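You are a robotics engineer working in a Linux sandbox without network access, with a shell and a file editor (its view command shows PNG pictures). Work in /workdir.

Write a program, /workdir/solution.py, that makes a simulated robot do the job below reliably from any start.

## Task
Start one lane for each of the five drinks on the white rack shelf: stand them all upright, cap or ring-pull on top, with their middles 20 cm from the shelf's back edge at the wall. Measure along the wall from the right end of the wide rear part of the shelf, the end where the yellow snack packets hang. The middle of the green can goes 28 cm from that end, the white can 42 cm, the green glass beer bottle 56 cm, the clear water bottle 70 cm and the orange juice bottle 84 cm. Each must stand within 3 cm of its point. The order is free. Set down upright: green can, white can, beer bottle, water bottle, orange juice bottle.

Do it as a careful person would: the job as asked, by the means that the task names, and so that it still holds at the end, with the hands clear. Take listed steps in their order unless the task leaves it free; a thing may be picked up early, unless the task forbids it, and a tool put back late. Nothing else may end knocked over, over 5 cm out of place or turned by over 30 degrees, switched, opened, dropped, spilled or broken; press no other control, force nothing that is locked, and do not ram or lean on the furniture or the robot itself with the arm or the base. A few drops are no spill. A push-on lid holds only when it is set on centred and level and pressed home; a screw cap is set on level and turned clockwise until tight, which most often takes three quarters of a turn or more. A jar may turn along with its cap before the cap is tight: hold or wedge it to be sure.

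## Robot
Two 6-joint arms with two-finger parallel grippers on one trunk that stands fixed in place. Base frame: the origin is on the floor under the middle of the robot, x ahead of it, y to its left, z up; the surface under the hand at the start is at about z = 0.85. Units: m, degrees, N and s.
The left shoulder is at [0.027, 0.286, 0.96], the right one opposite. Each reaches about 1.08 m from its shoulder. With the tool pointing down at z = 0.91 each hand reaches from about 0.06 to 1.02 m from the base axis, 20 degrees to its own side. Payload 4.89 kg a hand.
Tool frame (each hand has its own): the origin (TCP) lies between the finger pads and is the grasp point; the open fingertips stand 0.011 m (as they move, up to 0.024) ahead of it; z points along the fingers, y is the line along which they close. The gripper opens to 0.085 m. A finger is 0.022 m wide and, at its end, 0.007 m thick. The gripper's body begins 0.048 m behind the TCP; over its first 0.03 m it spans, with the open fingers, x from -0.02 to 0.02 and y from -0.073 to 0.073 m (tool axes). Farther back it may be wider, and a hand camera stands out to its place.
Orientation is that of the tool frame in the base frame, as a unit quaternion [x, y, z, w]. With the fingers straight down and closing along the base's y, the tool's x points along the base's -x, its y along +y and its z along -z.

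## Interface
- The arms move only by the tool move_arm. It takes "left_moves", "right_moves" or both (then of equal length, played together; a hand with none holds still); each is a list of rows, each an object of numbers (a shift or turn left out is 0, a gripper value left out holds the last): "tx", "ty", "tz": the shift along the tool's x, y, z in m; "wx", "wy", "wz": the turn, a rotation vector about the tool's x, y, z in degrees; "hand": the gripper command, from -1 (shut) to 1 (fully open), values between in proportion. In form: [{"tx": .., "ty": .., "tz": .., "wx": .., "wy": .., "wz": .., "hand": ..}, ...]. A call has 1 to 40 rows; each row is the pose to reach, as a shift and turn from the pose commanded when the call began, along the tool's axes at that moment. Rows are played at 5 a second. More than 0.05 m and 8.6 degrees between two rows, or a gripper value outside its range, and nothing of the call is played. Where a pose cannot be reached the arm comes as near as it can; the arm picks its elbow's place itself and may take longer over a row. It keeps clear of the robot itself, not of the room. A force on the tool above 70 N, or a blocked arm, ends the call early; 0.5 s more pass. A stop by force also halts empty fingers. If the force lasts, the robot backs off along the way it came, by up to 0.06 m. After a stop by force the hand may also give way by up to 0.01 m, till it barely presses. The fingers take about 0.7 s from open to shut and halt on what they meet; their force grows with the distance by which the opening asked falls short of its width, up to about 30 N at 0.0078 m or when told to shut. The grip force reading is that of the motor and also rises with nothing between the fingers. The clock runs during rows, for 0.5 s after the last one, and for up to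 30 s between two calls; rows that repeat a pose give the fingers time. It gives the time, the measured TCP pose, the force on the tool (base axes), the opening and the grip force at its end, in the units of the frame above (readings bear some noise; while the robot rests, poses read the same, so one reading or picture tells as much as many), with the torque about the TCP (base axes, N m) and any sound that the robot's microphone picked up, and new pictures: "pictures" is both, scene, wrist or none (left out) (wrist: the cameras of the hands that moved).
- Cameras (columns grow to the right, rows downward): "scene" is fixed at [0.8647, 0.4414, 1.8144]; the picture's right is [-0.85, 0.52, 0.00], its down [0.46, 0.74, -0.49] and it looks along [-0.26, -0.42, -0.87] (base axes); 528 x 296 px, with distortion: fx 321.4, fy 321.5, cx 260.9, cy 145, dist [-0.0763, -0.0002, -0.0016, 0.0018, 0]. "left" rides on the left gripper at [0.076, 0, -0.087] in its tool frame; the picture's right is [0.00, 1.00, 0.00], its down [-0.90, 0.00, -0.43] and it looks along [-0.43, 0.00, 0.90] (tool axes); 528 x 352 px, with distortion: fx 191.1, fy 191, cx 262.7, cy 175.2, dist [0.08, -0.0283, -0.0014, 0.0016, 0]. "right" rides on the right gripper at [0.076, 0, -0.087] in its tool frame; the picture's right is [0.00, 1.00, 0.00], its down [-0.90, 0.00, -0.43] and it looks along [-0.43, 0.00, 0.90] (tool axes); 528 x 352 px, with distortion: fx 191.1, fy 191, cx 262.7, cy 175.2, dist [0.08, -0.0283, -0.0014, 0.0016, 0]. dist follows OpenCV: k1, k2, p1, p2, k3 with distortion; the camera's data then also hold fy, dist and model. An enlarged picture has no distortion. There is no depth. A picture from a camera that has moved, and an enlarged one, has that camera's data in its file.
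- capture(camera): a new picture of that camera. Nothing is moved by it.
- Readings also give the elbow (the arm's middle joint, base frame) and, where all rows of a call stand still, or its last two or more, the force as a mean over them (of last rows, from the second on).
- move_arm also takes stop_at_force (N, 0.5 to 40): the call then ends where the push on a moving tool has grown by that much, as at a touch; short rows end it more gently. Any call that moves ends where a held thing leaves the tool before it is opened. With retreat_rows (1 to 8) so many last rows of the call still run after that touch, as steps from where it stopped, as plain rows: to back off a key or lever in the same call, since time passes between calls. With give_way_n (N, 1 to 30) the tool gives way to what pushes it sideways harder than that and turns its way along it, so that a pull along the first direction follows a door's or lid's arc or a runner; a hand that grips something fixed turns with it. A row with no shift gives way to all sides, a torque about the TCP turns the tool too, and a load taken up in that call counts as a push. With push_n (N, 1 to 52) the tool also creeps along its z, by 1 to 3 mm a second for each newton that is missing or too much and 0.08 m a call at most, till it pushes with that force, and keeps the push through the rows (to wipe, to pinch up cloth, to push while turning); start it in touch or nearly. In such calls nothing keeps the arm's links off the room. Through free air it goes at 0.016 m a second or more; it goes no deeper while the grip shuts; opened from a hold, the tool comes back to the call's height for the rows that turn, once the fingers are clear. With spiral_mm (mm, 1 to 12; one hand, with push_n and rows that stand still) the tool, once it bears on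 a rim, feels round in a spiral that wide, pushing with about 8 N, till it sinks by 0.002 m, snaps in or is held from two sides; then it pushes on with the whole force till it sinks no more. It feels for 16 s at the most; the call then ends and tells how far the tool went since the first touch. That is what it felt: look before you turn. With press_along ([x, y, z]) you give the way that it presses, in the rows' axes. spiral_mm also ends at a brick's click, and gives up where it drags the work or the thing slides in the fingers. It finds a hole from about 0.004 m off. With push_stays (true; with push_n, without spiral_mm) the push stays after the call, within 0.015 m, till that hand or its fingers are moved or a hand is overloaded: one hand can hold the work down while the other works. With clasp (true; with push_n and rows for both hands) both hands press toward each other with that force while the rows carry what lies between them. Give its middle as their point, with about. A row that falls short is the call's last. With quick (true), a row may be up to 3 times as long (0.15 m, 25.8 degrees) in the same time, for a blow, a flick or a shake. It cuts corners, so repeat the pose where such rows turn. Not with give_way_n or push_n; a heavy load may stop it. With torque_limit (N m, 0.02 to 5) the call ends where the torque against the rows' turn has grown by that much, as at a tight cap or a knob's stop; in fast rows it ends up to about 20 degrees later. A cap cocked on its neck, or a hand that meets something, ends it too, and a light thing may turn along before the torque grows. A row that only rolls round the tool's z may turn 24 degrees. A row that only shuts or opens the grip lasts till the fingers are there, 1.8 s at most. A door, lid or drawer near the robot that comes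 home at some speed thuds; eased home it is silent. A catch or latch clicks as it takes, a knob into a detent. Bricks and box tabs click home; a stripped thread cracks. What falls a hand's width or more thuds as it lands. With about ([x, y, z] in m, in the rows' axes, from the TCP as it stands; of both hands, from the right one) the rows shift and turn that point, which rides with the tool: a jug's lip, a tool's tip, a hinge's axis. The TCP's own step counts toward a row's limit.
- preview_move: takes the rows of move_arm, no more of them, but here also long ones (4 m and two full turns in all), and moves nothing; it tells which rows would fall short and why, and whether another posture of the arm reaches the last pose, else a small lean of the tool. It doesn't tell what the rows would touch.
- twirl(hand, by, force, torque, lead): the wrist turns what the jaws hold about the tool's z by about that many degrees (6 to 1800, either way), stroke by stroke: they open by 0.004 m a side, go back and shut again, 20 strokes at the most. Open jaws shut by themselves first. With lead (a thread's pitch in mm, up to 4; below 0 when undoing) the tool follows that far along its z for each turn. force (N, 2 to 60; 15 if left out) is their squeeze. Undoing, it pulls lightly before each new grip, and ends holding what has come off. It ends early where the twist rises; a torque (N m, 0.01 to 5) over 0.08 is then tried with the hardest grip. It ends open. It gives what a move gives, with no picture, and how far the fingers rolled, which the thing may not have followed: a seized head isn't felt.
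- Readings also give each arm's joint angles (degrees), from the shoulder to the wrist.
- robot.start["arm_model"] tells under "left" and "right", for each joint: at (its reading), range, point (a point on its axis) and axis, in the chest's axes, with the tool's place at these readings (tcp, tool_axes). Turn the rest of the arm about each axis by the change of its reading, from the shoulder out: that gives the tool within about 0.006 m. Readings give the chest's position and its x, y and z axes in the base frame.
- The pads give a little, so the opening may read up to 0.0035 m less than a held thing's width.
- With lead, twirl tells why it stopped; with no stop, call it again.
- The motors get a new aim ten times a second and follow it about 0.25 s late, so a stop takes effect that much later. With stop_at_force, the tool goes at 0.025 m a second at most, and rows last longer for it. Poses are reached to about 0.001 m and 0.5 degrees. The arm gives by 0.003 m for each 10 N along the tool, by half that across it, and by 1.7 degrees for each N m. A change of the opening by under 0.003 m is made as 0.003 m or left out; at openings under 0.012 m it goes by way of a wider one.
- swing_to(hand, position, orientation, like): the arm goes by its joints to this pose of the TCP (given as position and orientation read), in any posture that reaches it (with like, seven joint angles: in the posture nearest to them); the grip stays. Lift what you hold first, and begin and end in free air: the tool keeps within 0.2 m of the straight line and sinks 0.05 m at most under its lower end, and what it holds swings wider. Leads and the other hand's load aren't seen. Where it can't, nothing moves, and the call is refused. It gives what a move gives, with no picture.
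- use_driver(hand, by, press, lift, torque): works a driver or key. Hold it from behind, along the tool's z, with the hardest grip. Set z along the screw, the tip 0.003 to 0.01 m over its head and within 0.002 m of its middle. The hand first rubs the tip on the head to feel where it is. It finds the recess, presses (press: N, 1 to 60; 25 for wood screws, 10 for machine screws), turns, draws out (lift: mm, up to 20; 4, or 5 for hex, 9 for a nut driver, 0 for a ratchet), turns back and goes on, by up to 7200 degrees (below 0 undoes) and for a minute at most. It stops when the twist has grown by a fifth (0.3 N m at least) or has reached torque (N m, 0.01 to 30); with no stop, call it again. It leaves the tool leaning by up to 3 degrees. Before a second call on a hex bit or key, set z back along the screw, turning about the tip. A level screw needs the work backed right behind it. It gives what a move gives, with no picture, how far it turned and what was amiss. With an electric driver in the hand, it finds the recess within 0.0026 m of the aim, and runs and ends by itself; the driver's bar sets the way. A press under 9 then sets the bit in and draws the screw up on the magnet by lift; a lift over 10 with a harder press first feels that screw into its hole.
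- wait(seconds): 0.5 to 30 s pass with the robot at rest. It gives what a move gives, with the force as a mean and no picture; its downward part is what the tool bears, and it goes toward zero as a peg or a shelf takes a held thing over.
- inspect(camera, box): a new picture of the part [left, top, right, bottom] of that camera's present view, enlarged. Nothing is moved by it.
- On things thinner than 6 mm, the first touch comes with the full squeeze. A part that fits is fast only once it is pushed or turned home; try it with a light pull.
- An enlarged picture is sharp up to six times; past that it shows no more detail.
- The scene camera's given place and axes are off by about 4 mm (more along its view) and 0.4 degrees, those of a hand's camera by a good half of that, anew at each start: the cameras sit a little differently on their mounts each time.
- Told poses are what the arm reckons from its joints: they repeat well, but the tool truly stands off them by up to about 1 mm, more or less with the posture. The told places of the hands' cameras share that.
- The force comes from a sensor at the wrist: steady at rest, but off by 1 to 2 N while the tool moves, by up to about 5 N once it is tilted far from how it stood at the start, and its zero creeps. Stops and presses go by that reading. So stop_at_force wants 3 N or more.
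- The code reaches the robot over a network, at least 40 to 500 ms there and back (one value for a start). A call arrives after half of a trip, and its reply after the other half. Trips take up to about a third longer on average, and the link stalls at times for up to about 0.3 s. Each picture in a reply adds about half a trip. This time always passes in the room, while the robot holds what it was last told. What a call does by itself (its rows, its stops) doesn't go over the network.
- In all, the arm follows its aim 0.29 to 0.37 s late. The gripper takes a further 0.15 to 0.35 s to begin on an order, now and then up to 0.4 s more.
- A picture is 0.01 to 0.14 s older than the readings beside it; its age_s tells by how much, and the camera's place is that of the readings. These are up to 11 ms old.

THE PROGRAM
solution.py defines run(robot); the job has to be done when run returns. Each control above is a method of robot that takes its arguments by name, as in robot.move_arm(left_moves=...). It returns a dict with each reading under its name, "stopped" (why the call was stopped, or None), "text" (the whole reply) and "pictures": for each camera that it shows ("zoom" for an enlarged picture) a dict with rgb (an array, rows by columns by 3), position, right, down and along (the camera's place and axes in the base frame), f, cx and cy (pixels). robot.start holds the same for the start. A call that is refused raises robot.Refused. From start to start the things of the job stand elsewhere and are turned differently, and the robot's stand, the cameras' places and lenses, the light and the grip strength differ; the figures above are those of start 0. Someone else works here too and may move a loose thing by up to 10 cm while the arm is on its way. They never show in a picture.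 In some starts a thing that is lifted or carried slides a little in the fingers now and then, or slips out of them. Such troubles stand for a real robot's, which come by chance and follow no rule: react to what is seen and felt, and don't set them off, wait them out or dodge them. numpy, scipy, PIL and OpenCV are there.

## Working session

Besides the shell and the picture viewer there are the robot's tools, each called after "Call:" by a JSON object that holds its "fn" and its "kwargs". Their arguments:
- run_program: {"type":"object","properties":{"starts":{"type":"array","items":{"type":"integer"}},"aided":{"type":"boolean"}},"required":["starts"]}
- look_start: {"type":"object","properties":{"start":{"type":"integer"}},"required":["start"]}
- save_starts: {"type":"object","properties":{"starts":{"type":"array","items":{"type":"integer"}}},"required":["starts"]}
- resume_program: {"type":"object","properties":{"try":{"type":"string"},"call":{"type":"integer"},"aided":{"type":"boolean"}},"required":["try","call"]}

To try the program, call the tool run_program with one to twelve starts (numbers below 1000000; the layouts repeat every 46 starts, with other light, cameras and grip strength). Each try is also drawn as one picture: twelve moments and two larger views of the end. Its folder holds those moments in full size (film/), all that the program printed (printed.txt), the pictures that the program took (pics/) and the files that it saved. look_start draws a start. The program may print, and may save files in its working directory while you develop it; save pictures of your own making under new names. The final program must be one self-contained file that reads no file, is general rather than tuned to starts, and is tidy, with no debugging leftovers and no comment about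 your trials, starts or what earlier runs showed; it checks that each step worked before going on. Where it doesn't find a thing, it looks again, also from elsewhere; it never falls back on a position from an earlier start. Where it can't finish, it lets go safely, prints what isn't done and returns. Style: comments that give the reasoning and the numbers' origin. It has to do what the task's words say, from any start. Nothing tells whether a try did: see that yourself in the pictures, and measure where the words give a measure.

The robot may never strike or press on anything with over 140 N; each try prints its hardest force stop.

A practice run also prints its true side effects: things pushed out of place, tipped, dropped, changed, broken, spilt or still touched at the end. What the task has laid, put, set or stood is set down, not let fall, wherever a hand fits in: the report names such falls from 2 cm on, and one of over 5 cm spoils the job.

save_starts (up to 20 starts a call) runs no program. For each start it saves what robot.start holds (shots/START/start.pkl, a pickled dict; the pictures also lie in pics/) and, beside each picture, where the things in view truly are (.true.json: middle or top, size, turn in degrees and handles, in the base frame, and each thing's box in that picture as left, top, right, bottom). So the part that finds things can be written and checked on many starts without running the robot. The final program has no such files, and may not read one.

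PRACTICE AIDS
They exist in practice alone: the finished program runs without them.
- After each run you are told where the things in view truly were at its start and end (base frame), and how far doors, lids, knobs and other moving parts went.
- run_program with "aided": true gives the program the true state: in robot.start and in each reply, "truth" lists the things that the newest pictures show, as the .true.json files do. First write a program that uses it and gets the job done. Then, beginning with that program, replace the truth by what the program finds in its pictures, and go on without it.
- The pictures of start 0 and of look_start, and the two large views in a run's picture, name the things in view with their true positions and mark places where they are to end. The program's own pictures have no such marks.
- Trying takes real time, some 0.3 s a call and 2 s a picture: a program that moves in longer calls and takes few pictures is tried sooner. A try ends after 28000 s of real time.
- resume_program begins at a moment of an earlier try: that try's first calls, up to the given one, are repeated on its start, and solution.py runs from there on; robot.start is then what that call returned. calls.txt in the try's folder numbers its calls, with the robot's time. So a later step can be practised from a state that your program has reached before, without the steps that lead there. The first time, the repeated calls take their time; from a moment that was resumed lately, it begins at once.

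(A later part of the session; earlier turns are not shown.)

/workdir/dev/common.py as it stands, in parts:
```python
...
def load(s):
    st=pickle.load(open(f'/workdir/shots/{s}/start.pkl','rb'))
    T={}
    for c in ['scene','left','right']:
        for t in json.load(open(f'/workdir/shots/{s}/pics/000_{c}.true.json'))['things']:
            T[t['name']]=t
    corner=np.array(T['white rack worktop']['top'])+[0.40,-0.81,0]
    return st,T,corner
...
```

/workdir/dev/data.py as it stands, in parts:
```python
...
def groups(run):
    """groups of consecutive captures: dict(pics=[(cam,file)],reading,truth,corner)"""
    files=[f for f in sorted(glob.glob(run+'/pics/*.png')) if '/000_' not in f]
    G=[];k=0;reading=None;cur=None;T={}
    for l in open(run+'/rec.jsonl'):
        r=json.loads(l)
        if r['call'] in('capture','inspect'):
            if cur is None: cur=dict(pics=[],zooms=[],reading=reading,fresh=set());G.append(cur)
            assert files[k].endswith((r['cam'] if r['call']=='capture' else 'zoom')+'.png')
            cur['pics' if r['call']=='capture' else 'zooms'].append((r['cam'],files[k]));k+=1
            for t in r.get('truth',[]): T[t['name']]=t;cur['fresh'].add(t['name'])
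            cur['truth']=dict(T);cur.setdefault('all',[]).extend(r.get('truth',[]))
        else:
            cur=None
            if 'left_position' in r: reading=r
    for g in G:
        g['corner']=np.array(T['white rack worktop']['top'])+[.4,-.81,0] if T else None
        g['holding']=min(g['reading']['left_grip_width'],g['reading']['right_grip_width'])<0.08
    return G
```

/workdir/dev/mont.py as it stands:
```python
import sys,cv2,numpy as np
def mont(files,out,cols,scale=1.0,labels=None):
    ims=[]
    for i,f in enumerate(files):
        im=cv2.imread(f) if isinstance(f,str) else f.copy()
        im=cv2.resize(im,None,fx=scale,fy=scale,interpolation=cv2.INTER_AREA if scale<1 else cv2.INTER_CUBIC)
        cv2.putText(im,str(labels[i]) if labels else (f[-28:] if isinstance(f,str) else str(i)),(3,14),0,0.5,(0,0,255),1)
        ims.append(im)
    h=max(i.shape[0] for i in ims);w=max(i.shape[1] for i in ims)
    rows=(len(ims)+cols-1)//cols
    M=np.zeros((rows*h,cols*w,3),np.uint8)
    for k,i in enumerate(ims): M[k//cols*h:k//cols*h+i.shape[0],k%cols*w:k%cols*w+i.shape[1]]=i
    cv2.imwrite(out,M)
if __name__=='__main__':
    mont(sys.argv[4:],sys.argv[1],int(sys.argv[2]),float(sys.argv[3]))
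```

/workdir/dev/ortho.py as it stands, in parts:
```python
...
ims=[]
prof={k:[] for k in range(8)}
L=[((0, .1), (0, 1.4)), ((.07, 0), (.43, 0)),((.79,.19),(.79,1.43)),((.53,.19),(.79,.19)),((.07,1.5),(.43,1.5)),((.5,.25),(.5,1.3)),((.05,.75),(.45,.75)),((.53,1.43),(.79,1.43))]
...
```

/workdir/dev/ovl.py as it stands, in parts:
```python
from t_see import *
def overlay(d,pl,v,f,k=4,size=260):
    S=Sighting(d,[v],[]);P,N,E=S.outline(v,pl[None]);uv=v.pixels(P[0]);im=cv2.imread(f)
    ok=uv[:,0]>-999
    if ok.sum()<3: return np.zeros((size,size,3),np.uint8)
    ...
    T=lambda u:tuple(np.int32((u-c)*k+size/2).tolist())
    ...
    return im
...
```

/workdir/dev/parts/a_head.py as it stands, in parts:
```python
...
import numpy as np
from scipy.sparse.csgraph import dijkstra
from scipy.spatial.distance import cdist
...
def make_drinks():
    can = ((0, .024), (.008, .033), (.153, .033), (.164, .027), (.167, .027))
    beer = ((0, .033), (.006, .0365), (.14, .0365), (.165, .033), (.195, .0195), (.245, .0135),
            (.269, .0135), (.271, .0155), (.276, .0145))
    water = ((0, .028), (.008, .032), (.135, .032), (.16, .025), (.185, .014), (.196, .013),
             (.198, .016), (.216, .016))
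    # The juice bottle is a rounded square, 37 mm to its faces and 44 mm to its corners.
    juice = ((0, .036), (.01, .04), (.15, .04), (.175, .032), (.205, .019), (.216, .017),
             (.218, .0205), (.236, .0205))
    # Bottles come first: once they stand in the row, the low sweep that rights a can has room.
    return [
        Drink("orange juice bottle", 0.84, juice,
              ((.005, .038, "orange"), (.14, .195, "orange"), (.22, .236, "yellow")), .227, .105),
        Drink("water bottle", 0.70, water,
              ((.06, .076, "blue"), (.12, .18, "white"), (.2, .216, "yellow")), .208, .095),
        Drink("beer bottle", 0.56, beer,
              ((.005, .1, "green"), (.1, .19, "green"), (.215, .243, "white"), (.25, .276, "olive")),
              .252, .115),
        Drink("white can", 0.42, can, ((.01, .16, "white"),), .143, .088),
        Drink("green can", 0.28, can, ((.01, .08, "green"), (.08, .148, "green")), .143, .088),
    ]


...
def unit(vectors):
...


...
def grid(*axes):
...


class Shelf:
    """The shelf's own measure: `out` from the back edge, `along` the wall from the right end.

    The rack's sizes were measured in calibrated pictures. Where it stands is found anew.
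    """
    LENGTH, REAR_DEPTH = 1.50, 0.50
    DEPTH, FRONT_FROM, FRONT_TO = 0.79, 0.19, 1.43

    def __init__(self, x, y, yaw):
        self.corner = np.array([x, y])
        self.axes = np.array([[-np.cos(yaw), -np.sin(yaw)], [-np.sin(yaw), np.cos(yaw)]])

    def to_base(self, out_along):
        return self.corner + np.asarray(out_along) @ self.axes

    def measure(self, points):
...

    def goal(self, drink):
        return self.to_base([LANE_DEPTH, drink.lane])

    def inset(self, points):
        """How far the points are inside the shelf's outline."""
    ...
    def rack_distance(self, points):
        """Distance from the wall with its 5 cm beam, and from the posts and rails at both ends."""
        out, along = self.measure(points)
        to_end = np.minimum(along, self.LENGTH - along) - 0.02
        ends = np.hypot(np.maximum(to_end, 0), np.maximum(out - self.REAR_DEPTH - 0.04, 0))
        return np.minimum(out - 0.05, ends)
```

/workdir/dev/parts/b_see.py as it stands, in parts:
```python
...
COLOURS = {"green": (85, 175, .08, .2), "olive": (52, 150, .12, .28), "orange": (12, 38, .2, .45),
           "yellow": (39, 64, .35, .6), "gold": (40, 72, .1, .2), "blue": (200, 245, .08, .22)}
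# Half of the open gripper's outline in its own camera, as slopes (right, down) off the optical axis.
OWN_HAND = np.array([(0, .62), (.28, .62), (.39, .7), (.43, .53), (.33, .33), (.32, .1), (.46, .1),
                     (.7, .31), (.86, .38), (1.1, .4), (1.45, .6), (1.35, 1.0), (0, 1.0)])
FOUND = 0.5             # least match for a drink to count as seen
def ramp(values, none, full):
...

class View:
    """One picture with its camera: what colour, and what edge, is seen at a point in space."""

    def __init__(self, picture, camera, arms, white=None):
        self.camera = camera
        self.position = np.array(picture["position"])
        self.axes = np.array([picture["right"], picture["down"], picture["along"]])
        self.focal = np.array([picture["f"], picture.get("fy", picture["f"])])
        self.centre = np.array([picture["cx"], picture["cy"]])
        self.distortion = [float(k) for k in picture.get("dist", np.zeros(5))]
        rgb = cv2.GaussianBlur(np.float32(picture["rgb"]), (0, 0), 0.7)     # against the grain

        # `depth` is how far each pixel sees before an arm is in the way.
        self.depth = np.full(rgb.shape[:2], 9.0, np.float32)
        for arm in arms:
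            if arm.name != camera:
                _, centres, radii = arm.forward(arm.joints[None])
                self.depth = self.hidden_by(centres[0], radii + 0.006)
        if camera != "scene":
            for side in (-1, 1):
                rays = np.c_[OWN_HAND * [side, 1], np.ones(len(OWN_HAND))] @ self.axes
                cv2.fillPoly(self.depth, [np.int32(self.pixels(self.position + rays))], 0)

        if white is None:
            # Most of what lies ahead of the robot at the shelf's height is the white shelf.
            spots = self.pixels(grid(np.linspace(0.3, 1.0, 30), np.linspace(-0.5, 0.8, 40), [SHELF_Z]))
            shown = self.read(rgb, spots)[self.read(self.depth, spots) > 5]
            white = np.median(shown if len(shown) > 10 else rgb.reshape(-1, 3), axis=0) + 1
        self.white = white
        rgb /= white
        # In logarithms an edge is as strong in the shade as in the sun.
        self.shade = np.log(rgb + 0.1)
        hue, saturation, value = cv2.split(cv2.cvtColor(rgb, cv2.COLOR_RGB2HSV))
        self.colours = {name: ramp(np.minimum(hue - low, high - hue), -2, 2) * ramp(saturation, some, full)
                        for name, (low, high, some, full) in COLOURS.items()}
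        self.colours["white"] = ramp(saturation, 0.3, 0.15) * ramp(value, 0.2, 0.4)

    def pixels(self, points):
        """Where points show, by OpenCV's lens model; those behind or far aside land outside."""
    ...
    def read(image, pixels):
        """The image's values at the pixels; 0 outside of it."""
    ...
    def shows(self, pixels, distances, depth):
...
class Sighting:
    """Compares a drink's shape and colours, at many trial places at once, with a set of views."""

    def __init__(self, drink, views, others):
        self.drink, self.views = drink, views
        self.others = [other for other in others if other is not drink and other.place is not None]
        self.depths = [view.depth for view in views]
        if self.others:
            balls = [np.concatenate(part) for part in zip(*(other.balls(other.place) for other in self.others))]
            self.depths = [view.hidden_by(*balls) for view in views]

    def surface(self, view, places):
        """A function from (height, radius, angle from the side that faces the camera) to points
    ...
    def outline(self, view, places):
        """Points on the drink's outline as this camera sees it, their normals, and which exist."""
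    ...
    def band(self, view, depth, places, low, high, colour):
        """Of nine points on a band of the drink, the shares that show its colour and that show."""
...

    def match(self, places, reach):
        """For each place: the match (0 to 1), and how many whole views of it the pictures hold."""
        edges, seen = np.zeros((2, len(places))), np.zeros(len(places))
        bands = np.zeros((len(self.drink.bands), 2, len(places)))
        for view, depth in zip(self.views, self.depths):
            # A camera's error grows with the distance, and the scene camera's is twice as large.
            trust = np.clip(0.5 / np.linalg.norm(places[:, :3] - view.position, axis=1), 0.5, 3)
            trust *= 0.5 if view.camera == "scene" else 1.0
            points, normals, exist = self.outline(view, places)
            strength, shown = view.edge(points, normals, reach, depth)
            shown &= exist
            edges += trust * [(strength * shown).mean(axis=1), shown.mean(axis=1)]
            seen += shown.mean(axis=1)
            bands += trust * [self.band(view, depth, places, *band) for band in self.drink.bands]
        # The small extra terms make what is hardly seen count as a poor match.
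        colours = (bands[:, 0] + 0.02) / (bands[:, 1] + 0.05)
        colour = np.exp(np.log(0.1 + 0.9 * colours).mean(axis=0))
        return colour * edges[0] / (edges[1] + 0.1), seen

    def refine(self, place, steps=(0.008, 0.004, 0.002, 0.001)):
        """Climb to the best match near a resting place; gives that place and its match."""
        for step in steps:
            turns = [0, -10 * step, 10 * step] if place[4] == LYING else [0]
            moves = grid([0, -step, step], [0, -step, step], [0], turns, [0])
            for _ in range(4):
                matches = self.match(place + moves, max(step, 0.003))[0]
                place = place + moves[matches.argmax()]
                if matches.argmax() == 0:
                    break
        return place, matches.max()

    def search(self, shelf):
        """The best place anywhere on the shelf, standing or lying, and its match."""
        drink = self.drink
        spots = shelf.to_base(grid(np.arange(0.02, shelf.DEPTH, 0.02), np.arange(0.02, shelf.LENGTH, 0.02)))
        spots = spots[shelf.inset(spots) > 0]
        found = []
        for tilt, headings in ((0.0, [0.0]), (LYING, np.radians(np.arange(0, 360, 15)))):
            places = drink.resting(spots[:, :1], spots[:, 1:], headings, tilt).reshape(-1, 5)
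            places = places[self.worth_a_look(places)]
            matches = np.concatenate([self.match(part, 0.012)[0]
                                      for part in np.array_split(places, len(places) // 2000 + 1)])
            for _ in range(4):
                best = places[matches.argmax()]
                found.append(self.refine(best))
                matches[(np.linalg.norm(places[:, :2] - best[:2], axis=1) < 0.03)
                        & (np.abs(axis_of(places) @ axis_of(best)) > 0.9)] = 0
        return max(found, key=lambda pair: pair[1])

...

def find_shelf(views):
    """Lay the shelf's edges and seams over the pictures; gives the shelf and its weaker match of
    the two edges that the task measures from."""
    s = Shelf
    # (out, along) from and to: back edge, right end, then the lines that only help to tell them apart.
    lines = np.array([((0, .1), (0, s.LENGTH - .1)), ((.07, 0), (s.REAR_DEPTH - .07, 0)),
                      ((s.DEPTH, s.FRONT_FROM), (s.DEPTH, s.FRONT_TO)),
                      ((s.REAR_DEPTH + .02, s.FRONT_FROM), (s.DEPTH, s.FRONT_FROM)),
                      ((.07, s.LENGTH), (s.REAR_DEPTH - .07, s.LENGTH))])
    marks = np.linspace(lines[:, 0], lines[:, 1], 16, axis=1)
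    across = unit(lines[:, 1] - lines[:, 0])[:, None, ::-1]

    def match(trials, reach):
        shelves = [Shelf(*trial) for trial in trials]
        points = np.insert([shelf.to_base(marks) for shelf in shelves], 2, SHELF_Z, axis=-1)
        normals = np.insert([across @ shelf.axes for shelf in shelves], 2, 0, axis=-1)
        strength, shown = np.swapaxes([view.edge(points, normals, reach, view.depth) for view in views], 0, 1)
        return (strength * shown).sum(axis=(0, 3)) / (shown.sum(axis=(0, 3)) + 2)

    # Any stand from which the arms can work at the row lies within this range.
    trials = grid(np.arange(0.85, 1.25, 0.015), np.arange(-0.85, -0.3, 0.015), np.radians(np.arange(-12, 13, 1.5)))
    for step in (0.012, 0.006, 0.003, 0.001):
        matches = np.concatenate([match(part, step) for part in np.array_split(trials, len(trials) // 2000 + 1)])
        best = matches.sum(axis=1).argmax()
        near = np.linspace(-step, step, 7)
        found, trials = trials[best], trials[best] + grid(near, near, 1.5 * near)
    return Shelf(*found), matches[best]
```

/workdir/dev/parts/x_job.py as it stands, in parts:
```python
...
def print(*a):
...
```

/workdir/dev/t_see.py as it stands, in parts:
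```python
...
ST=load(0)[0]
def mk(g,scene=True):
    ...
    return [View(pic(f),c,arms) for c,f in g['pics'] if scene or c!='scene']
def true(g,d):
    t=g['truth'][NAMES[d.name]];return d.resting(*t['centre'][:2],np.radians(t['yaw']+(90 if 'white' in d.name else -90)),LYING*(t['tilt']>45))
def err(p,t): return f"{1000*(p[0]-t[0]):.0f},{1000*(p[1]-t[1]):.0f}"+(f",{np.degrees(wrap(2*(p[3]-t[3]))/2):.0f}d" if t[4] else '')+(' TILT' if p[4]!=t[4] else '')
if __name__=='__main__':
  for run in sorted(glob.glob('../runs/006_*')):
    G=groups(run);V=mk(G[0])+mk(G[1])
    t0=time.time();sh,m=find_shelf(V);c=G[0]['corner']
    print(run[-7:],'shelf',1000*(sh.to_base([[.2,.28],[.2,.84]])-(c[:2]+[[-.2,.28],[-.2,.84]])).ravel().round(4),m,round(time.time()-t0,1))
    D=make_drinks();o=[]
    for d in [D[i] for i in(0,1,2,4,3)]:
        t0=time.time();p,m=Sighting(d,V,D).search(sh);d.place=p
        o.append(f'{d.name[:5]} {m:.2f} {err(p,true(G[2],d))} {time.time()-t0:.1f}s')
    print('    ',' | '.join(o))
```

View /workdir/dev/m1.png

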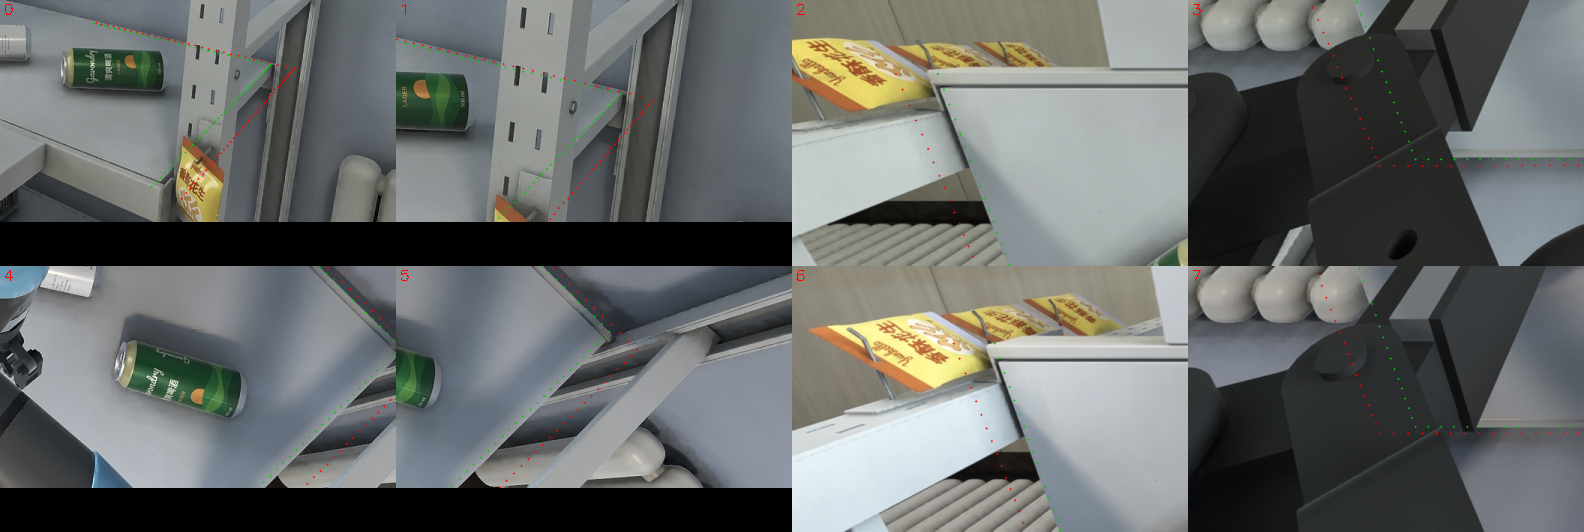

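```bash
cd /workdir/dev; cat > ed.py <<'E'
def sub(f,*pairs):
    f='/workdir/dev/parts/'+f+'.py';s=open(f).read()
    for a,b in zip(pairs[::2],pairs[1::2]):
        assert s.count(a)==1,(s.count(a),a)
        s=s.replace(a,b)
    open(f,'w').write(s)
def between(f,a,b,new):
    f='/workdir/dev/parts/'+f+'.py';s=open(f).read()
    assert s.count(a)==1,(s.count(a),a)
    i=s.index(a);j=s.index(b,i+1) if b else len(s)
    open(f,'w').write(s[:i]+new+s[j:])
E
python3 - <<'E'
from ed import *
sub('a_head','''    LENGTH, REAR_DEPTH = 1.50, 0.50
    DEPTH, FRONT_FROM, FRONT_TO = 0.79, 0.19, 1.43
''','''    LENGTH, REAR_DEPTH = 1.467, 0.52
    DEPTH, FRONT_FROM, FRONT_TO = 0.78, 0.155, 1.395
''','''        return self.to_base([LANE_DEPTH, drink.lane])
''','''        """The board ends 35 mm short of the outer face of its end posts, and 10 mm short of the
        wall. Aiming between the two puts a drink within 3 cm whichever one measures from."""
        return self.to_base([LANE_DEPTH - 0.005, drink.lane - 0.02])
''','self.LENGTH - along) - 0.02','self.LENGTH - along) - 0.005',
'''((.06, .076, "blue"), (.12, .18, "white"), (.2, .216, "yellow"))''','''((.09, .18, "white"), (.2, .216, "yellow"))''')
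sub('b_see',', "blue": (200, 245, .08, .22)}','}',
'''        if camera != "scene":
            for side in (-1, 1):
                rays = np.c_[OWN_HAND * [side, 1], np.ones(len(OWN_HAND))] @ self.axes
                cv2.fillPoly(self.depth, [np.int32(self.pixels(self.position + rays))], 0)
''','''        for side in (-1, 1):
            rays = np.c_[OWN_HAND * [side, 1], np.ones(len(OWN_HAND))] @ self.axes
            cv2.fillPoly(self.depth, [np.int32(self.pixels(self.position + rays))], 0)
''','(1.45, .6), (1.35, 1.0)','(1.45, .6), (1.38, .98)','ramp(value, 0.2, 0.4)','ramp(value, 0.3, 0.7)')
between('b_see','    def match(self, places, reach):','    def refine','''    def match(self, places, reach):
        """For each place: the match (0 to 1), and how many whole views of it the pictures hold.

        Both sides, both ends and every band of colour must be there, hence the geometric means.
        """
        edges, bands, seen = 0, 0, 0
        for view, depth in zip(self.views, self.depths):
            # A camera's error grows with the distance.
            trust = np.clip(0.5 / np.linalg.norm(places[:, :3] - view.position, axis=1), 0.5, 3)
            points, normals, exist = self.outline(view, places)
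            strength, shown = view.edge(points, normals, reach, depth)
            shown &= exist
            seen += shown.mean(axis=1)
            edges += trust * [((strength * shown)[:, part].mean(axis=1), shown[:, part].mean(axis=1))
                              for part in self.OUTLINE_PARTS]
            bands += trust * [self.band(view, depth, places, *band) for band in self.drink.bands]
        # The small extra terms make what is hardly seen count as a poor match.
        edge, colour = (np.exp(np.log(0.05 + 0.95 * (sums[:, 0] + 0.03) / (sums[:, 1] + 0.1)).mean(axis=0))
                        for sums in (edges, bands))
        return edge * colour, seen

''')
sub('b_see','''at once, with a set of views."""
''','''at once, with a set of views."""
    # Of the points that `outline` gives: one side, the other, the foot and the top.
    OUTLINE_PARTS = slice(0, 18, 2), slice(1, 18, 2), slice(18, 22), slice(22, 26)
''','''                      ((.07, s.LENGTH), (s.REAR_DEPTH - .07, s.LENGTH))])''','''                      ((s.REAR_DEPTH + .02, s.FRONT_TO), (s.DEPTH, s.FRONT_TO)),
                      ((.07, s.LENGTH), (s.REAR_DEPTH - .07, s.LENGTH))])''',
'''        return max(found, key=lambda pair: pair[1])''','''        self.found = found
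        return max(found, key=lambda pair: pair[1] * (shelf.inset(pair[0]) > 0))''')
E
sed -i 's/\[.4,-.81,0\]/[.39,-.775,0]/' data.py; sed -i 's/\[0.40,-0.81,0\]/[0.39,-0.775,0]/' common.py
sed -i 's/^L=.*/L=[((0, .1), (0, 1.4)), ((.07, 0), (.43, 0)),((.78,.19),(.78,1.39)),((.54,.155),(.78,.155)),((.07,1.467),(.43,1.467)),((.54,1.395),(.78,1.395))]/; s/offs=.*/offs=np.arange(-16,17,2)\/1000/; s/range(8)/range(6)/' ortho.py; python3 ortho.py
python3 - <<'E'
s=open('t_see.py').read()
s=s[:s.index("if __name__")]+'''
if __name__=='__main__':
  for run in sorted(glob.glob('../runs/006_*')):
    G=groups(run);V=mk(G[0])+mk(G[1])
    t0=time.time();sh,m=find_shelf(V);c=G[0]['corner']
    print(run[-7:],'shelf',1000*(sh.to_base([[.2,.28],[.2,.84]])-(c[:2]+[[-.2,.28],[-.2,.84]])).ravel().round(4),m,round(time.time()-t0,1))
    for V,g in ((V,G[2]),(mk(G[2],False),G[2]),(mk(G[-1],False),G[-1])):
      D=make_drinks();o=[]
      for d in [D[i] for i in(0,1,2,4,3)]:
        S=Sighting(d,V,D);p,m=S.search(sh);d.place=p;t=true(g,d)
        fp=max([b for a,b in S.found if np.linalg.norm(a[:2]-t[:2])>.025 or a[4]!=t[4]]+[0])
        o.append(f'{d.name[:2]} {m:.2f}/{fp:.2f} {err(p,t)}')
      print('    ',' | '.join(o))
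'''
open('t_see.py','w').write(s)
E
python3 t_see.py
```

```text
[-16 -14 -12 -10  -8  -6  -4  -2   0   2   4   6   8  10  12  14  16]
((0, 0.1), (0, 1.4)) [39 38 38 41 46 55 63 69 71 69 63 56 46 36 32 31 29] [-4  0  0 -2  2  4  0  0]
((0.07, 0), (0.43, 0)) [37 38 41 45 49 52 53 53 50 43 38 34 31 28 26 25 24] [ -4   4 -12   0  -4  -4   0  -6]
((0.78, 0.19), (0.78, 1.39)) [ 9 10  9 10 14 23 40 63 76 77 72 58 39 26 20 19 20] [ 0 -2  0  0  2  2  4  2]
((0.54, 0.155), (0.78, 0.155)) [19 21 23 26 34 46 55 62 66 62 49 35 24 15 10  7  5] [ 0  4  6  0 -2 -2  2 -4]
((0.07, 1.467), (0.43, 1.467)) [17 23 31 39 45 48 50 51 54 57 56 55 54 52 50 48 44] [  2  12 -10  -6  -2  -4   8   8]
((0.54, 1.395), (0.78, 1.395)) [16 19 26 36 45 50 53 52 54 53 51 47 42 40 34 27 21] [ -2  10 -10  -6  -2  -4   4   8]
_start1 shelf [ 2. -1.  2. -1.] [0.64 0.48 0.69 0.67 0.63 0.72] 1.5
     or 0.59/0.13 1,-2 | wa 0.47/0.32 0,-6 | be 0.52/0.23 1,0 | gr 0.63/0.42 -4,6,-1d | wh 0.60/0.47 -0,-1,-1d
     or 0.55/0.22 -0,-2 | wa 0.48/0.36 -3,-3 | be 0.66/0.26 0,-3 | gr 0.58/0.34 -3,2,1d | wh 0.59/0.49 -7,6,-3d
     or 0.59/0.26 1,-3 | wa 0.47/0.37 -1,-2 | be 0.38/0.24 2,-2 | gr 0.60/0.34 3,-7 | wh 0.52/0.50 -16,-7
start12 shelf [2.2 7.4 0.5 7.4] [0.69 0.54 0.67 0.65 0.65 0.68] 1.3
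     or 0.51/0.13 1,-2 | wa 0.54/0.35 2,3 | be 0.64/0.25 2,0 | gr 0.64/0.44 -4,8,-0d | wh 0.61/0.49 -0,1,0d
     or 0.45/0.22 -2,4 | wa 0.52/0.39 1,-3 | be 0.65/0.28 1,0 | gr 0.61/0.36 -2,5,1d | wh 0.61/0.56 -5,7,-0d
     or 0.61/0.26 3,0 | wa 0.50/0.43 -1,-4 | be 0.40/0.25 1,1 | gr 0.63/0.36 0,2 | wh 0.59/0.56 4,0
start13 shelf [ -0.4 -10.3  -1.3 -10.3] [0.72 0.54 0.79 0.42 0.81 0.75] 1.4
     or 0.60/0.14 -0,-4 | wa 0.53/0.31 -3,-5 | be 0.63/0.32 -0,-4 | gr 0.59/0.35 -5,4,-0d | wh 0.56/0.49 2,2,-2d
     or 0.55/0.24 -1,-5 | wa 0.53/0.38 -2,-5 | be 0.63/0.35 -3,-3 | gr 0.52/0.48 3,-8,-0d | wh 0.49/0.43 -4,-2,-8d
     or 0.61/0.37 -4,-4 | wa 0.51/0.51 123,-44 TILT | be 0.22/0.22 30,-332 TILT | gr 0.46/0.46 0,279 | wh 0.58/0.58 36,-40 TILT
start14 shelf [-0.2 -3.4  1.5 -3.4] [0.7  0.51 0.64 0.52 0.61 0.73] 1.4
     or 0.63/0.12 1,-2 | wa 0.55/0.33 -0,-1 | be 0.56/0.24 1,-3 | gr 0.62/0.45 -6,6,-2d | wh 0.61/0.48 -2,-1,-0d
     or 0.63/0.24 1,-4 | wa 0.38/0.39 255,-541 TILT | be 0.40/0.26 -2,-3 | gr 0.59/0.35 -8,3,5d | wh 0.57/0.47 -10,8,-4d
     or 0.63/0.33 -1,-5 | wa 0.55/0.35 -2,-2 | be 0.38/0.27 -3,-4 | gr 0.62/0.34 -0,-2 | wh 0.57/0.53 -13,2
_start2 shelf [ 0.2 -1.6 -1.5 -1.6] [0.72 0.6  0.78 0.7  0.76 0.74] 1.3
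     or 0.66/0.11 -1,-3 | wa 0.56/0.36 -2,-3 | be 0.66/0.21 -0,-4 | gr 0.62/0.41 -1,-1,1d | wh 0.62/0.43 -1,-1,-0d
     or 0.65/0.19 -2,-3 | wa 0.56/0.38 -4,-3 | be 0.65/0.23 -0,-3 | gr 0.61/0.32 -1,-1,-2d | wh 0.54/0.46 -4,1,-1d
     or 0.65/0.34 -3,-1 | wa 0.47/0.41 -5,-3 | be 0.68/0.37 -2,-2 | gr 0.64/0.35 -1,-2 | wh 0.64/0.57 -0,-5
_start4 shelf [-3.6 -3.7 -2.7 -3.7] [0.75 0.62 0.77 0.7  0.77 0.76] 1.3
     or 0.58/0.13 -2,-2 | wa 0.60/0.32 -1,-3 | be 0.68/0.23 -1,-4 | gr 0.65/0.43 -6,-2,1d | wh 0.60/0.46 -4,-2,-1d
     or 0.55/0.24 -1,-4 | wa 0.50/0.33 -1,-4 | be 0.68/0.25 -3,-2 | gr 0.63/0.33 -6,0,-1d | wh 0.58/0.49 -4,-2,-1d
     or 0.65/0.32 -6,-5 | wa 0.51/0.43 -6,-8 | be 0.42/0.25 -2,-5 | gr 0.66/0.36 -4,-6 | wh 0.65/0.59 -4,-6
_start6 shelf [-1.4  2.7 -2.3  2.7] [0.7  0.52 0.71 0.69 0.78 0.62] 1.4
     or 0.57/0.13 -3,4 | wa 0.51/0.31 -2,1 | be 0.57/0.25 -2,1 | gr 0.65/0.38 -5,4,1d | wh 0.62/0.42 -3,0,0d
     or 0.53/0.24 -2,4 | wa 0.57/0.32 -3,-1 | be 0.64/0.23 -1,2 | gr 0.60/0.32 -5,5,-1d | wh 0.58/0.46 -3,1,-0d
     or 0.63/0.21 -2,4 | wa 0.51/0.48 -3,-1 | be 0.34/0.25 4,1 | gr 0.62/0.34 -3,3 | wh 0.60/0.59 -1,3
_start8 shelf [-0.8  3.4 -2.5  3.4] [0.67 0.21 0.82 0.56 0.66 0.63] 1.3
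     or 0.48/0.20 -2,-2 | wa 0.55/0.29 -4,1 | be 0.62/0.21 1,-3 | gr 0.63/0.38 -1,-2,-0d | wh 0.62/0.42 -1,-2,-1d
     or 0.50/0.20 -3,0 | wa 0.52/0.34 -1,-2 | be 0.60/0.22 1,-5 | gr 0.62/0.29 -3,-2,-1d | wh 0.57/0.46 -2,-4,1d
     or 0.61/0.37 -1,-0 | wa 0.48/0.48 158,-145 TILT | be 0.32/0.25 3,-3 | gr 0.63/0.36 -5,-3 | wh 0.62/0.59 1,-5
```

```bash
cd /workdir/dev; python3 - <<'E'
from ed import *
sub('a_head','LENGTH, REAR_DEPTH = 1.467, 0.52','LENGTH, REAR_DEPTH, JOINT = 1.467, 0.52, 0.733')
between('b_see','def find_shelf',None,'''class ShelfFinder:
    """Finds where the shelf stands, and from its straight edges how the cameras sit askew."""
    # (out, along) from and to. The back edge and the right end are what the task measures from;
    # the other edges, and last the dark joint between the rear boards, make the fit sure and exact.
    LINES = np.array([((0, .1), (0, Shelf.LENGTH - .1)),
                      ((.05, 0), (.45, 0)),
                      ((.05, Shelf.LENGTH), (.45, Shelf.LENGTH)),
                      ((Shelf.DEPTH, Shelf.FRONT_FROM), (Shelf.DEPTH, Shelf.FRONT_TO)),
                      ((.54, Shelf.FRONT_FROM), (.77, Shelf.FRONT_FROM)),
                      ((.54, Shelf.FRONT_TO), (.77, Shelf.FRONT_TO)),
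                      ((.03, Shelf.JOINT), (.48, Shelf.JOINT))])
    ACROSS = unit(LINES[:, 1] - LINES[:, 0])[:, ::-1]

    def __init__(self, views):
        self.views = views

    def match(self, stands, reach):
        """For each stand (x, y, yaw), the mean strength of the edges along the shelf's outline."""
        marks = np.linspace(self.LINES[:-1, 0], self.LINES[:-1, 1], 16, axis=1)
        shelves = [Shelf(*stand) for stand in stands]
        points = np.insert([shelf.to_base(marks) for shelf in shelves], 2, SHELF_Z, axis=-1)
        normals = np.insert([self.ACROSS[:-1, None] @ shelf.axes for shelf in shelves], 2, 0, axis=-1)
        strength, shown = np.swapaxes([view.edge(points, normals, reach, view.depth) for view in self.views], 0, 1)
        return ((strength * shown).sum(axis=(0, 3)) / (shown.sum(axis=(0, 3)) + 2)).mean(axis=1)

    def rough_stand(self):
        # Any stand from which the arms can work at the row lies within this range.
        stands = grid(np.arange(0.85, 1.25, 0.015), np.arange(-0.8, -0.25, 0.015), np.arange(-0.2, 0.21, 0.025))
        for step in (0.012, 0.005):
            matches = in_parts(lambda part: self.match(part, step), stands)
            near = np.linspace(-step, step, 7)
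            best = stands[matches.argmax()]
            stands = best + grid(near, near, 1.5 * near)
        return best, matches.max()

    def sightings(self, shelf):
        """(view, line number, point) where a quarter of a line shows clearly, to the millimetre."""
        offsets = np.linspace(-0.02, 0.02, 41)
        for view, (number, line) in product(self.views, enumerate(self.LINES)):
            for marks in np.linspace(*line, 48).reshape(4, 12, 2):
                points = np.insert(shelf.to_base(marks + offsets[:, None, None] * self.ACROSS[number]), 2, SHELF_Z, -1)
                pixels = view.pixels(points)
                if not view.shows(pixels, np.linalg.norm(points - view.position, axis=-1), view.depth).all():
                    continue
                light = np.exp(view.read(view.shade, pixels)).mean(axis=-1)
                before, here, after = light[:-6], light[3:-3], light[6:]
                change = (before + after) / 2 - here if number == len(self.LINES) - 1 else np.abs(after - before)
                change = np.median(change, axis=1)
                if change.max() > 0.02 and 0 < change.argmax() < len(change) - 1:
                    yield view, number, points[3 + change.argmax()].mean(axis=0)

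    def find(self):
        """The shelf and each camera's mounting error, or None if the outline isn't seen."""
        stand, match = self.rough_stand()
        sightings = list(self.sightings(Shelf(*stand)))
        # Plain surfaces match about 0.15, true edges about 0.7.
        if match < 0.45 or not {0, 1} <= {number for _, number, _ in sightings}:
            return None
        # The robot's description gives the mounting errors as about 2 mm and a quarter of a degree.
        usual = np.repeat([0.002, np.radians(0.25)], 3)

        def unpack(values):
            return Shelf(*stand + 0.01 * values[:3]), {"left": usual * values[3:9], "right": usual * values[9:]}

        def misses(values):
            shelf, errors = unpack(values)
            in_pixels = []
            for view, number, point in sightings:
                position, axes = askew(view.position, view.axes, errors[view.camera])
                ray = (point - view.position) @ view.axes.T @ axes
                spot = shelf.measure(position + ray * (SHELF_Z - position[2]) / ray[2])
                in_pixels.append((spot - self.LINES[number, 0]) @ self.ACROSS[number] * view.focal[0] / np.linalg.norm(ray))
            # Half a pixel is the scatter of an edge; the root of a logarithm tames false ones.
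            return np.r_[np.sign(in_pixels) * np.sqrt(4 * np.log1p(np.square(in_pixels))), values[3:]]

        return unpack(least_squares(misses, np.zeros(15)).x)


''')
sub('b_see','''class View:''','''def in_parts(function, rows):
    """function(rows), worked off in parts that fit the memory."""
    return np.concatenate([function(part) for part in np.array_split(rows, len(rows) // 2000 + 1)])


def askew(position, axes, error):
    """A camera's true place and axes, given its shift and turn along its own axes."""
    return position + error[:3] @ axes, Rotation.from_rotvec(error[3:]).as_matrix() @ axes


class View:''','''np.concatenate([self.match(part, 0.012)[0]
                                      for part in np.array_split(places, len(places) // 2000 + 1)])''','in_parts(lambda part: self.match(part, 0.012)[0], places)')
sub('a_head','from scipy.sparse','from scipy.optimize import least_squares\nfrom scipy.sparse')
E
cat > t_shelf.py <<'E'
from t_see import *
from collections import defaultdict
R=defaultdict(list);ALL=[]
for run in sorted(glob.glob('../runs/006_*')):
    G=groups(run);V=mk(G[0])+mk(G[1]);c=G[0]['corner']
    t0=time.time();F=ShelfFinder(V);sh,E=F.find()
    print(run[-7:],F.rough_stand()[1].round(2),1000*(sh.to_base([[.2,.28],[.2,.84]])-(c[:2]+[[-.2,.28],[-.2,.84]])).ravel().round(4),*[np.r_[e[:3]*1000,np.degrees(e[3:])].round(1) for e in E.values()],round(time.time()-t0,1))
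    V=V+mk(G[2],False)+[v for g in G[3:] if not g['holding'] and len(g['pics'])==1 for v in mk(g)]
    s=list(ShelfFinder(V).sightings(Shelf(c[0],c[1],0)))
    for cam in('left','right'):
        q=[(v.position-[c[0],c[1],0],v.axes,n,(p-v.position)@v.axes.T) for v,n,p in s if v.camera==cam]
        ALL.append([np.array(x) for x in zip(*q)])
us=np.repeat([0.002, np.radians(0.25)], 3);sh=Shelf(0,0,0)
def f(x,raw=False):
    o=[];N=[]
    for k,(P,A,n,r) in enumerate(ALL):
        e=x[7+6*k:13+6*k]*us;p=P+np.einsum('i,nij->nj',e[:3],A);d=np.einsum('ni,nij->nj',r@Rotation.from_rotvec(e[3:]).as_matrix(),A)
        s=sh.measure(p+d*((.85-p[:,2])/d[:,2])[:,None]).T
        o.append((dot(s-F.LINES[n,0],F.ACROSS[n])-x[n]/1000)*191/np.linalg.norm(d,axis=1));N.append(n)
    o=np.concatenate(o)
    if raw: return o,np.concatenate(N)
    return np.r_[np.sign(o)*np.sqrt(4*np.log1p(o*o)),x[7:]]
x=least_squares(f,np.zeros(7+6*len(ALL))).x;print(x[:7],x[7:].reshape(-1,6).std(0),x[7:].reshape(-1,6).mean(0));o,N=f(x,True);print([(int((N==k).sum()),np.percentile(abs(o[N==k]),[50,90]).round(2).tolist()) for k in range(7)])
E
python3 t_shelf.py
```

```text
_start1 0.65 [-1.6 -2.1 -0.7 -2.1] [ 1.3 -0.2 -1.4 -0.2  0.2 -0.2] [-1.4 -1.   1.9 -0.  -0.   0. ] 3.1
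start12 0.67 [2.6 0.8 2.3 0.8] [0.8 0.5 2.1 0.1 0.4 0.1] [-0.9  0.5 -4.1  0.1 -0.   0.2] 3.0
start13 0.69 [-0.9  0.2 -1.5  0.2] [ 0.9  1.2 -0.5 -0.1 -0.4 -0.2] [-0.8 -0.5 -1.5 -0.   0.1  0.2] 2.7
start14 0.65 [-1.9  0.2 -1.3  0.2] [ 0.9  0.5 -0.6 -0.2 -0.3 -0.1] [-1.  -1.5  0.8 -0.   0.   0.1] 2.7
_start2 0.73 [-2.  -0.3 -1.9 -0.3] [ 0.3 -0.2  0.6 -0.  -0.  -0.2] [-0.2 -0.7  0.2 -0.1 -0.2 -0.2] 2.7
_start4 0.73 [-2.4 -0.9 -1.7 -0.9] [ 0.2  0.5 -1.4  0.  -0.1 -0.2] [-0.2 -0.1 -0.2  0.1 -0.2 -0.1] 2.7
_start6 0.69 [-5.3  3.3 -4.7  3.3] [-0.6 -0.   0.7 -0.2  0.1 -0.2] [ 0.6 -1.6  1.4  0.  -0.2  0.1] 2.8
_start8 0.64 [-3.   2.2 -2.9  2.2] [-1.4 -0.6  4.  -0.1 -0.  -0. ] [ 1.5 -1.5 -1.1  0.  -0.4 -0.2] 2.8
[-0.44 -2.1   0.2   0.26  0.91 -1.05  1.75] [0.9  0.67 1.18 0.52 0.73 0.64] [ 0.28  0.13  0.11  0.18 -0.07 -0.03]
[(185, [0.23, 0.98]), (122, [0.24, 3.0]), (87, [0.1, 0.33]), (44, [0.12, 0.45]), (64, [0.13, 0.23]), (59, [0.1, 0.24]), (214, [0.14, 0.34])]
```

```bash
cd /workdir/dev; python3 - <<'E'
from ed import *
sub('a_head','1.467, 0.52, 0.733','1.467, 0.52, 0.735')
sub('b_see','''    def __init__(self, picture, camera, arms, white=None):
        self.camera = camera
        self.position = np.array(picture["position"])
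        self.axes = np.array([picture["right"], picture["down"], picture["along"]])
''','''    def __init__(self, picture, camera, error, arms, white=None):
        self.camera = camera
        self.position, self.axes = askew(np.array(picture["position"]),
                                         np.array([picture["right"], picture["down"], picture["along"]]), error)
''')
s=open('t_see.py').read()
s=s[:s.index("def mk")]+'''
def mk(g,E=None):
    arms=[Arm(n,ST) for n in('left','right')]
    for a in arms:a.read(g['reading'])
    return [View(pic(f),c,E[c] if E else np.zeros(6),arms) for c,f in g['pics'] if c!='scene']
import os
def calib(run,G):
    f=run+'/cal.pkl'
    if not os.path.exists(f):
        sh,E=ShelfFinder(mk(G[0])+mk(G[1])).find();pickle.dump((sh.corner,np.arcsin(-sh.axes[0,1]),E),open(f,'wb'))
    c,y,E=pickle.load(open(f,'rb'));return Shelf(*c,y),E
'''+s[s.index('def true'):s.index("if __name__")]+'''
if __name__=='__main__':
  from collections import defaultdict
  R=defaultdict(list)
  for run in sorted(glob.glob('../runs/006_*')):
    G=groups(run);sh,E=calib(run,G)
    for k,g in enumerate(G):
      if g['holding'] or k==0: continue
      V=mk(g,E)+(mk(G[0],E) if k==1 else [])
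      D=make_drinks()
      for d in D: d.place=true(G[max(k,2)],d)
      for d in D:
        S=Sighting(d,V,D);p,m=S.refine(d.place);seen=S.match(d.place[None],.003)[1][0]
        dist=min(np.linalg.norm(np.array(g['reading'][v.camera+'_position'])[:2]-p[:2]) for v in V)
        kind='survey' if k==1 else 'in' if dist<.02 and len(V)==1 else 'near' if dist<.09 and min(v.position[2] for v in V)<1.3 else 'far>1.5' if seen>1.5 else 'far>.8' if seen>.8 else 'poor'
        R[kind,d.name[:6]].append((m,1000*np.linalg.norm(p[:2]-d.place[:2]),int(run.split('start')[1]),k))
  for k in sorted(R):
    v=np.array(R[k]);print(k,len(v),'m',np.percentile(v[:,0],[0,10,50]),'err',np.percentile(v[:,1],[50,90,100]).round(1),v[v[:,0].argmin(),2:],v[v[:,1].argmax(),2:])
'''
open('t_see.py','w').write(s)
E
python3 t_see.py
```

```text
('far>.8', 'beer b') 50 m [0.31 0.33 0.42] err [3.6 5.8 9.2] [ 8. 12.] [6. 9.]
('far>.8', 'green ') 31 m [0.47 0.57 0.6 ] err [ 7.8 15.3 30. ] [12.  4.] [ 1. 26.]
('far>.8', 'orange') 31 m [0.53 0.54 0.61] err [4.2 7.2 8.2] [ 1. 18.] [ 1. 18.]
('far>.8', 'water ') 32 m [0.28 0.44 0.5 ] err [ 5.1  8.9 10.2] [12. 18.] [ 8. 27.]
('far>.8', 'white ') 24 m [0.46 0.52 0.57] err [ 4.7  9.2 12.2] [ 1. 23.] [4. 8.]
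('far>1.5', 'beer b') 23 m [0.61 0.62 0.69] err [2.8 6.3 7.1] [6. 8.] [ 1. 12.]
('far>1.5', 'green ') 57 m [0.55 0.57 0.61] err [ 5.7  8.2 10.3] [ 1. 17.] [6. 7.]
('far>1.5', 'orange') 60 m [0.52 0.59 0.64] err [4.1 6.3 7.3] [8. 2.] [ 6. 13.]
('far>1.5', 'water ') 34 m [0.44 0.46 0.51] err [4.7 7.8 8.5] [12. 17.] [ 4. 22.]
('far>1.5', 'white ') 62 m [0.49 0.56 0.59] err [ 5.7 11.2 25.9] [ 1. 22.] [ 1. 27.]
('in', 'beer b') 9 m [0.54 0.54 0.59] err [ 4.2 11.4 14.6] [ 1. 14.] [12. 14.]
('in', 'green ') 8 m [0.58 0.58 0.62] err [ 7.4 10.5 11. ] [ 8. 24.] [14. 24.]
('in', 'orange') 9 m [0.28 0.31 0.45] err [ 5.  11.4 16.6] [8. 4.] [4. 4.]
('in', 'water ') 8 m [0.55 0.56 0.61] err [10.4 19.4 20.6] [14. 14.] [4. 9.]
('in', 'white ') 8 m [0.51 0.52 0.55] err [ 4.8 10.9 11.2] [ 8. 19.] [12. 19.]
('near', 'beer b') 18 m [0.43 0.53 0.61] err [3.1 4.4 5. ] [ 2. 16.] [ 4. 16.]
('near', 'green ') 8 m [0.58 0.6  0.64] err [3.  4.8 6.1] [ 1. 23.] [13. 23.]
('near', 'orange') 15 m [0.39 0.48 0.58] err [ 2.2  4.8 13. ] [4. 6.] [4. 6.]
('near', 'water ') 16 m [0.5  0.53 0.61] err [ 3.1  9.2 18.8] [ 4. 11.] [ 4. 11.]
('near', 'white ') 15 m [0.56 0.59 0.68] err [3.2 6.  9.5] [ 1. 21.] [14. 21.]
('poor', 'beer b') 72 m [0.11 0.11 0.26] err [ 4.1 14.7 51. ] [ 1. 24.] [8. 4.]
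('poor', 'green ') 68 m [0.11 0.11 0.11] err [ 0.   7.9 32.6] [1. 4.] [12. 19.]
('poor', 'orange') 57 m [0.11 0.11 0.11] err [ 0.   8.3 29.5] [ 1. 19.] [13. 21.]
('poor', 'water ') 82 m [0.11 0.11 0.11] err [ 0.  12.2 35.4] [1. 4.] [13. 21.]
('poor', 'white ') 63 m [0.11 0.11 0.3 ] err [ 1.  22.3 43.2] [1. 6.] [6. 6.]
('survey', 'beer b') 8 m [0.54 0.57 0.65] err [2.5 4.  5.8] [1. 1.] [6. 1.]
('survey', 'green ') 8 m [0.62 0.62 0.64] err [5.7 8.2 8.5] [2. 1.] [1. 1.]
('survey', 'orange') 8 m [0.5  0.55 0.61] err [2.  3.7 5.4] [8. 1.] [6. 1.]
('survey', 'water ') 8 m [0.47 0.51 0.56] err [3.4 4.9 6.4] [1. 1.] [1. 1.]
('survey', 'white ') 8 m [0.59 0.6  0.63] err [4.6 6.9 9.5] [1. 1.] [1. 1.]
```

```bash
cd /workdir/dev; cat > ov2.py <<'E'
from ovl import *
ims=[];lab=[]
for s,k,i in [(4,11,1),(4,6,0),(14,21,3),(1,27,3),(8,12,2),(14,24,4),(1,1,4),(8,4,0),(14,14,1)]:
    run=f'../runs/006_start{s}';G=groups(run);sh,E=calib(run,G);g=G[k];V=mk(g,E);D=make_drinks()
    for d in D: d.place=true(G[max(k,2)],d)
    d=D[i];p,m=Sighting(d,V,D).refine(d.place)
    for v,(c,f) in zip(V,g['pics']):
        ims+=[overlay(d,d.place,v,f),overlay(d,p,v,f)];lab+=[f'{s},{k} true',err(p,d.place)]
mont(ims,'m2.png',6,1,lab)
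E
python3 ov2.py
```

```text
(no output)
```

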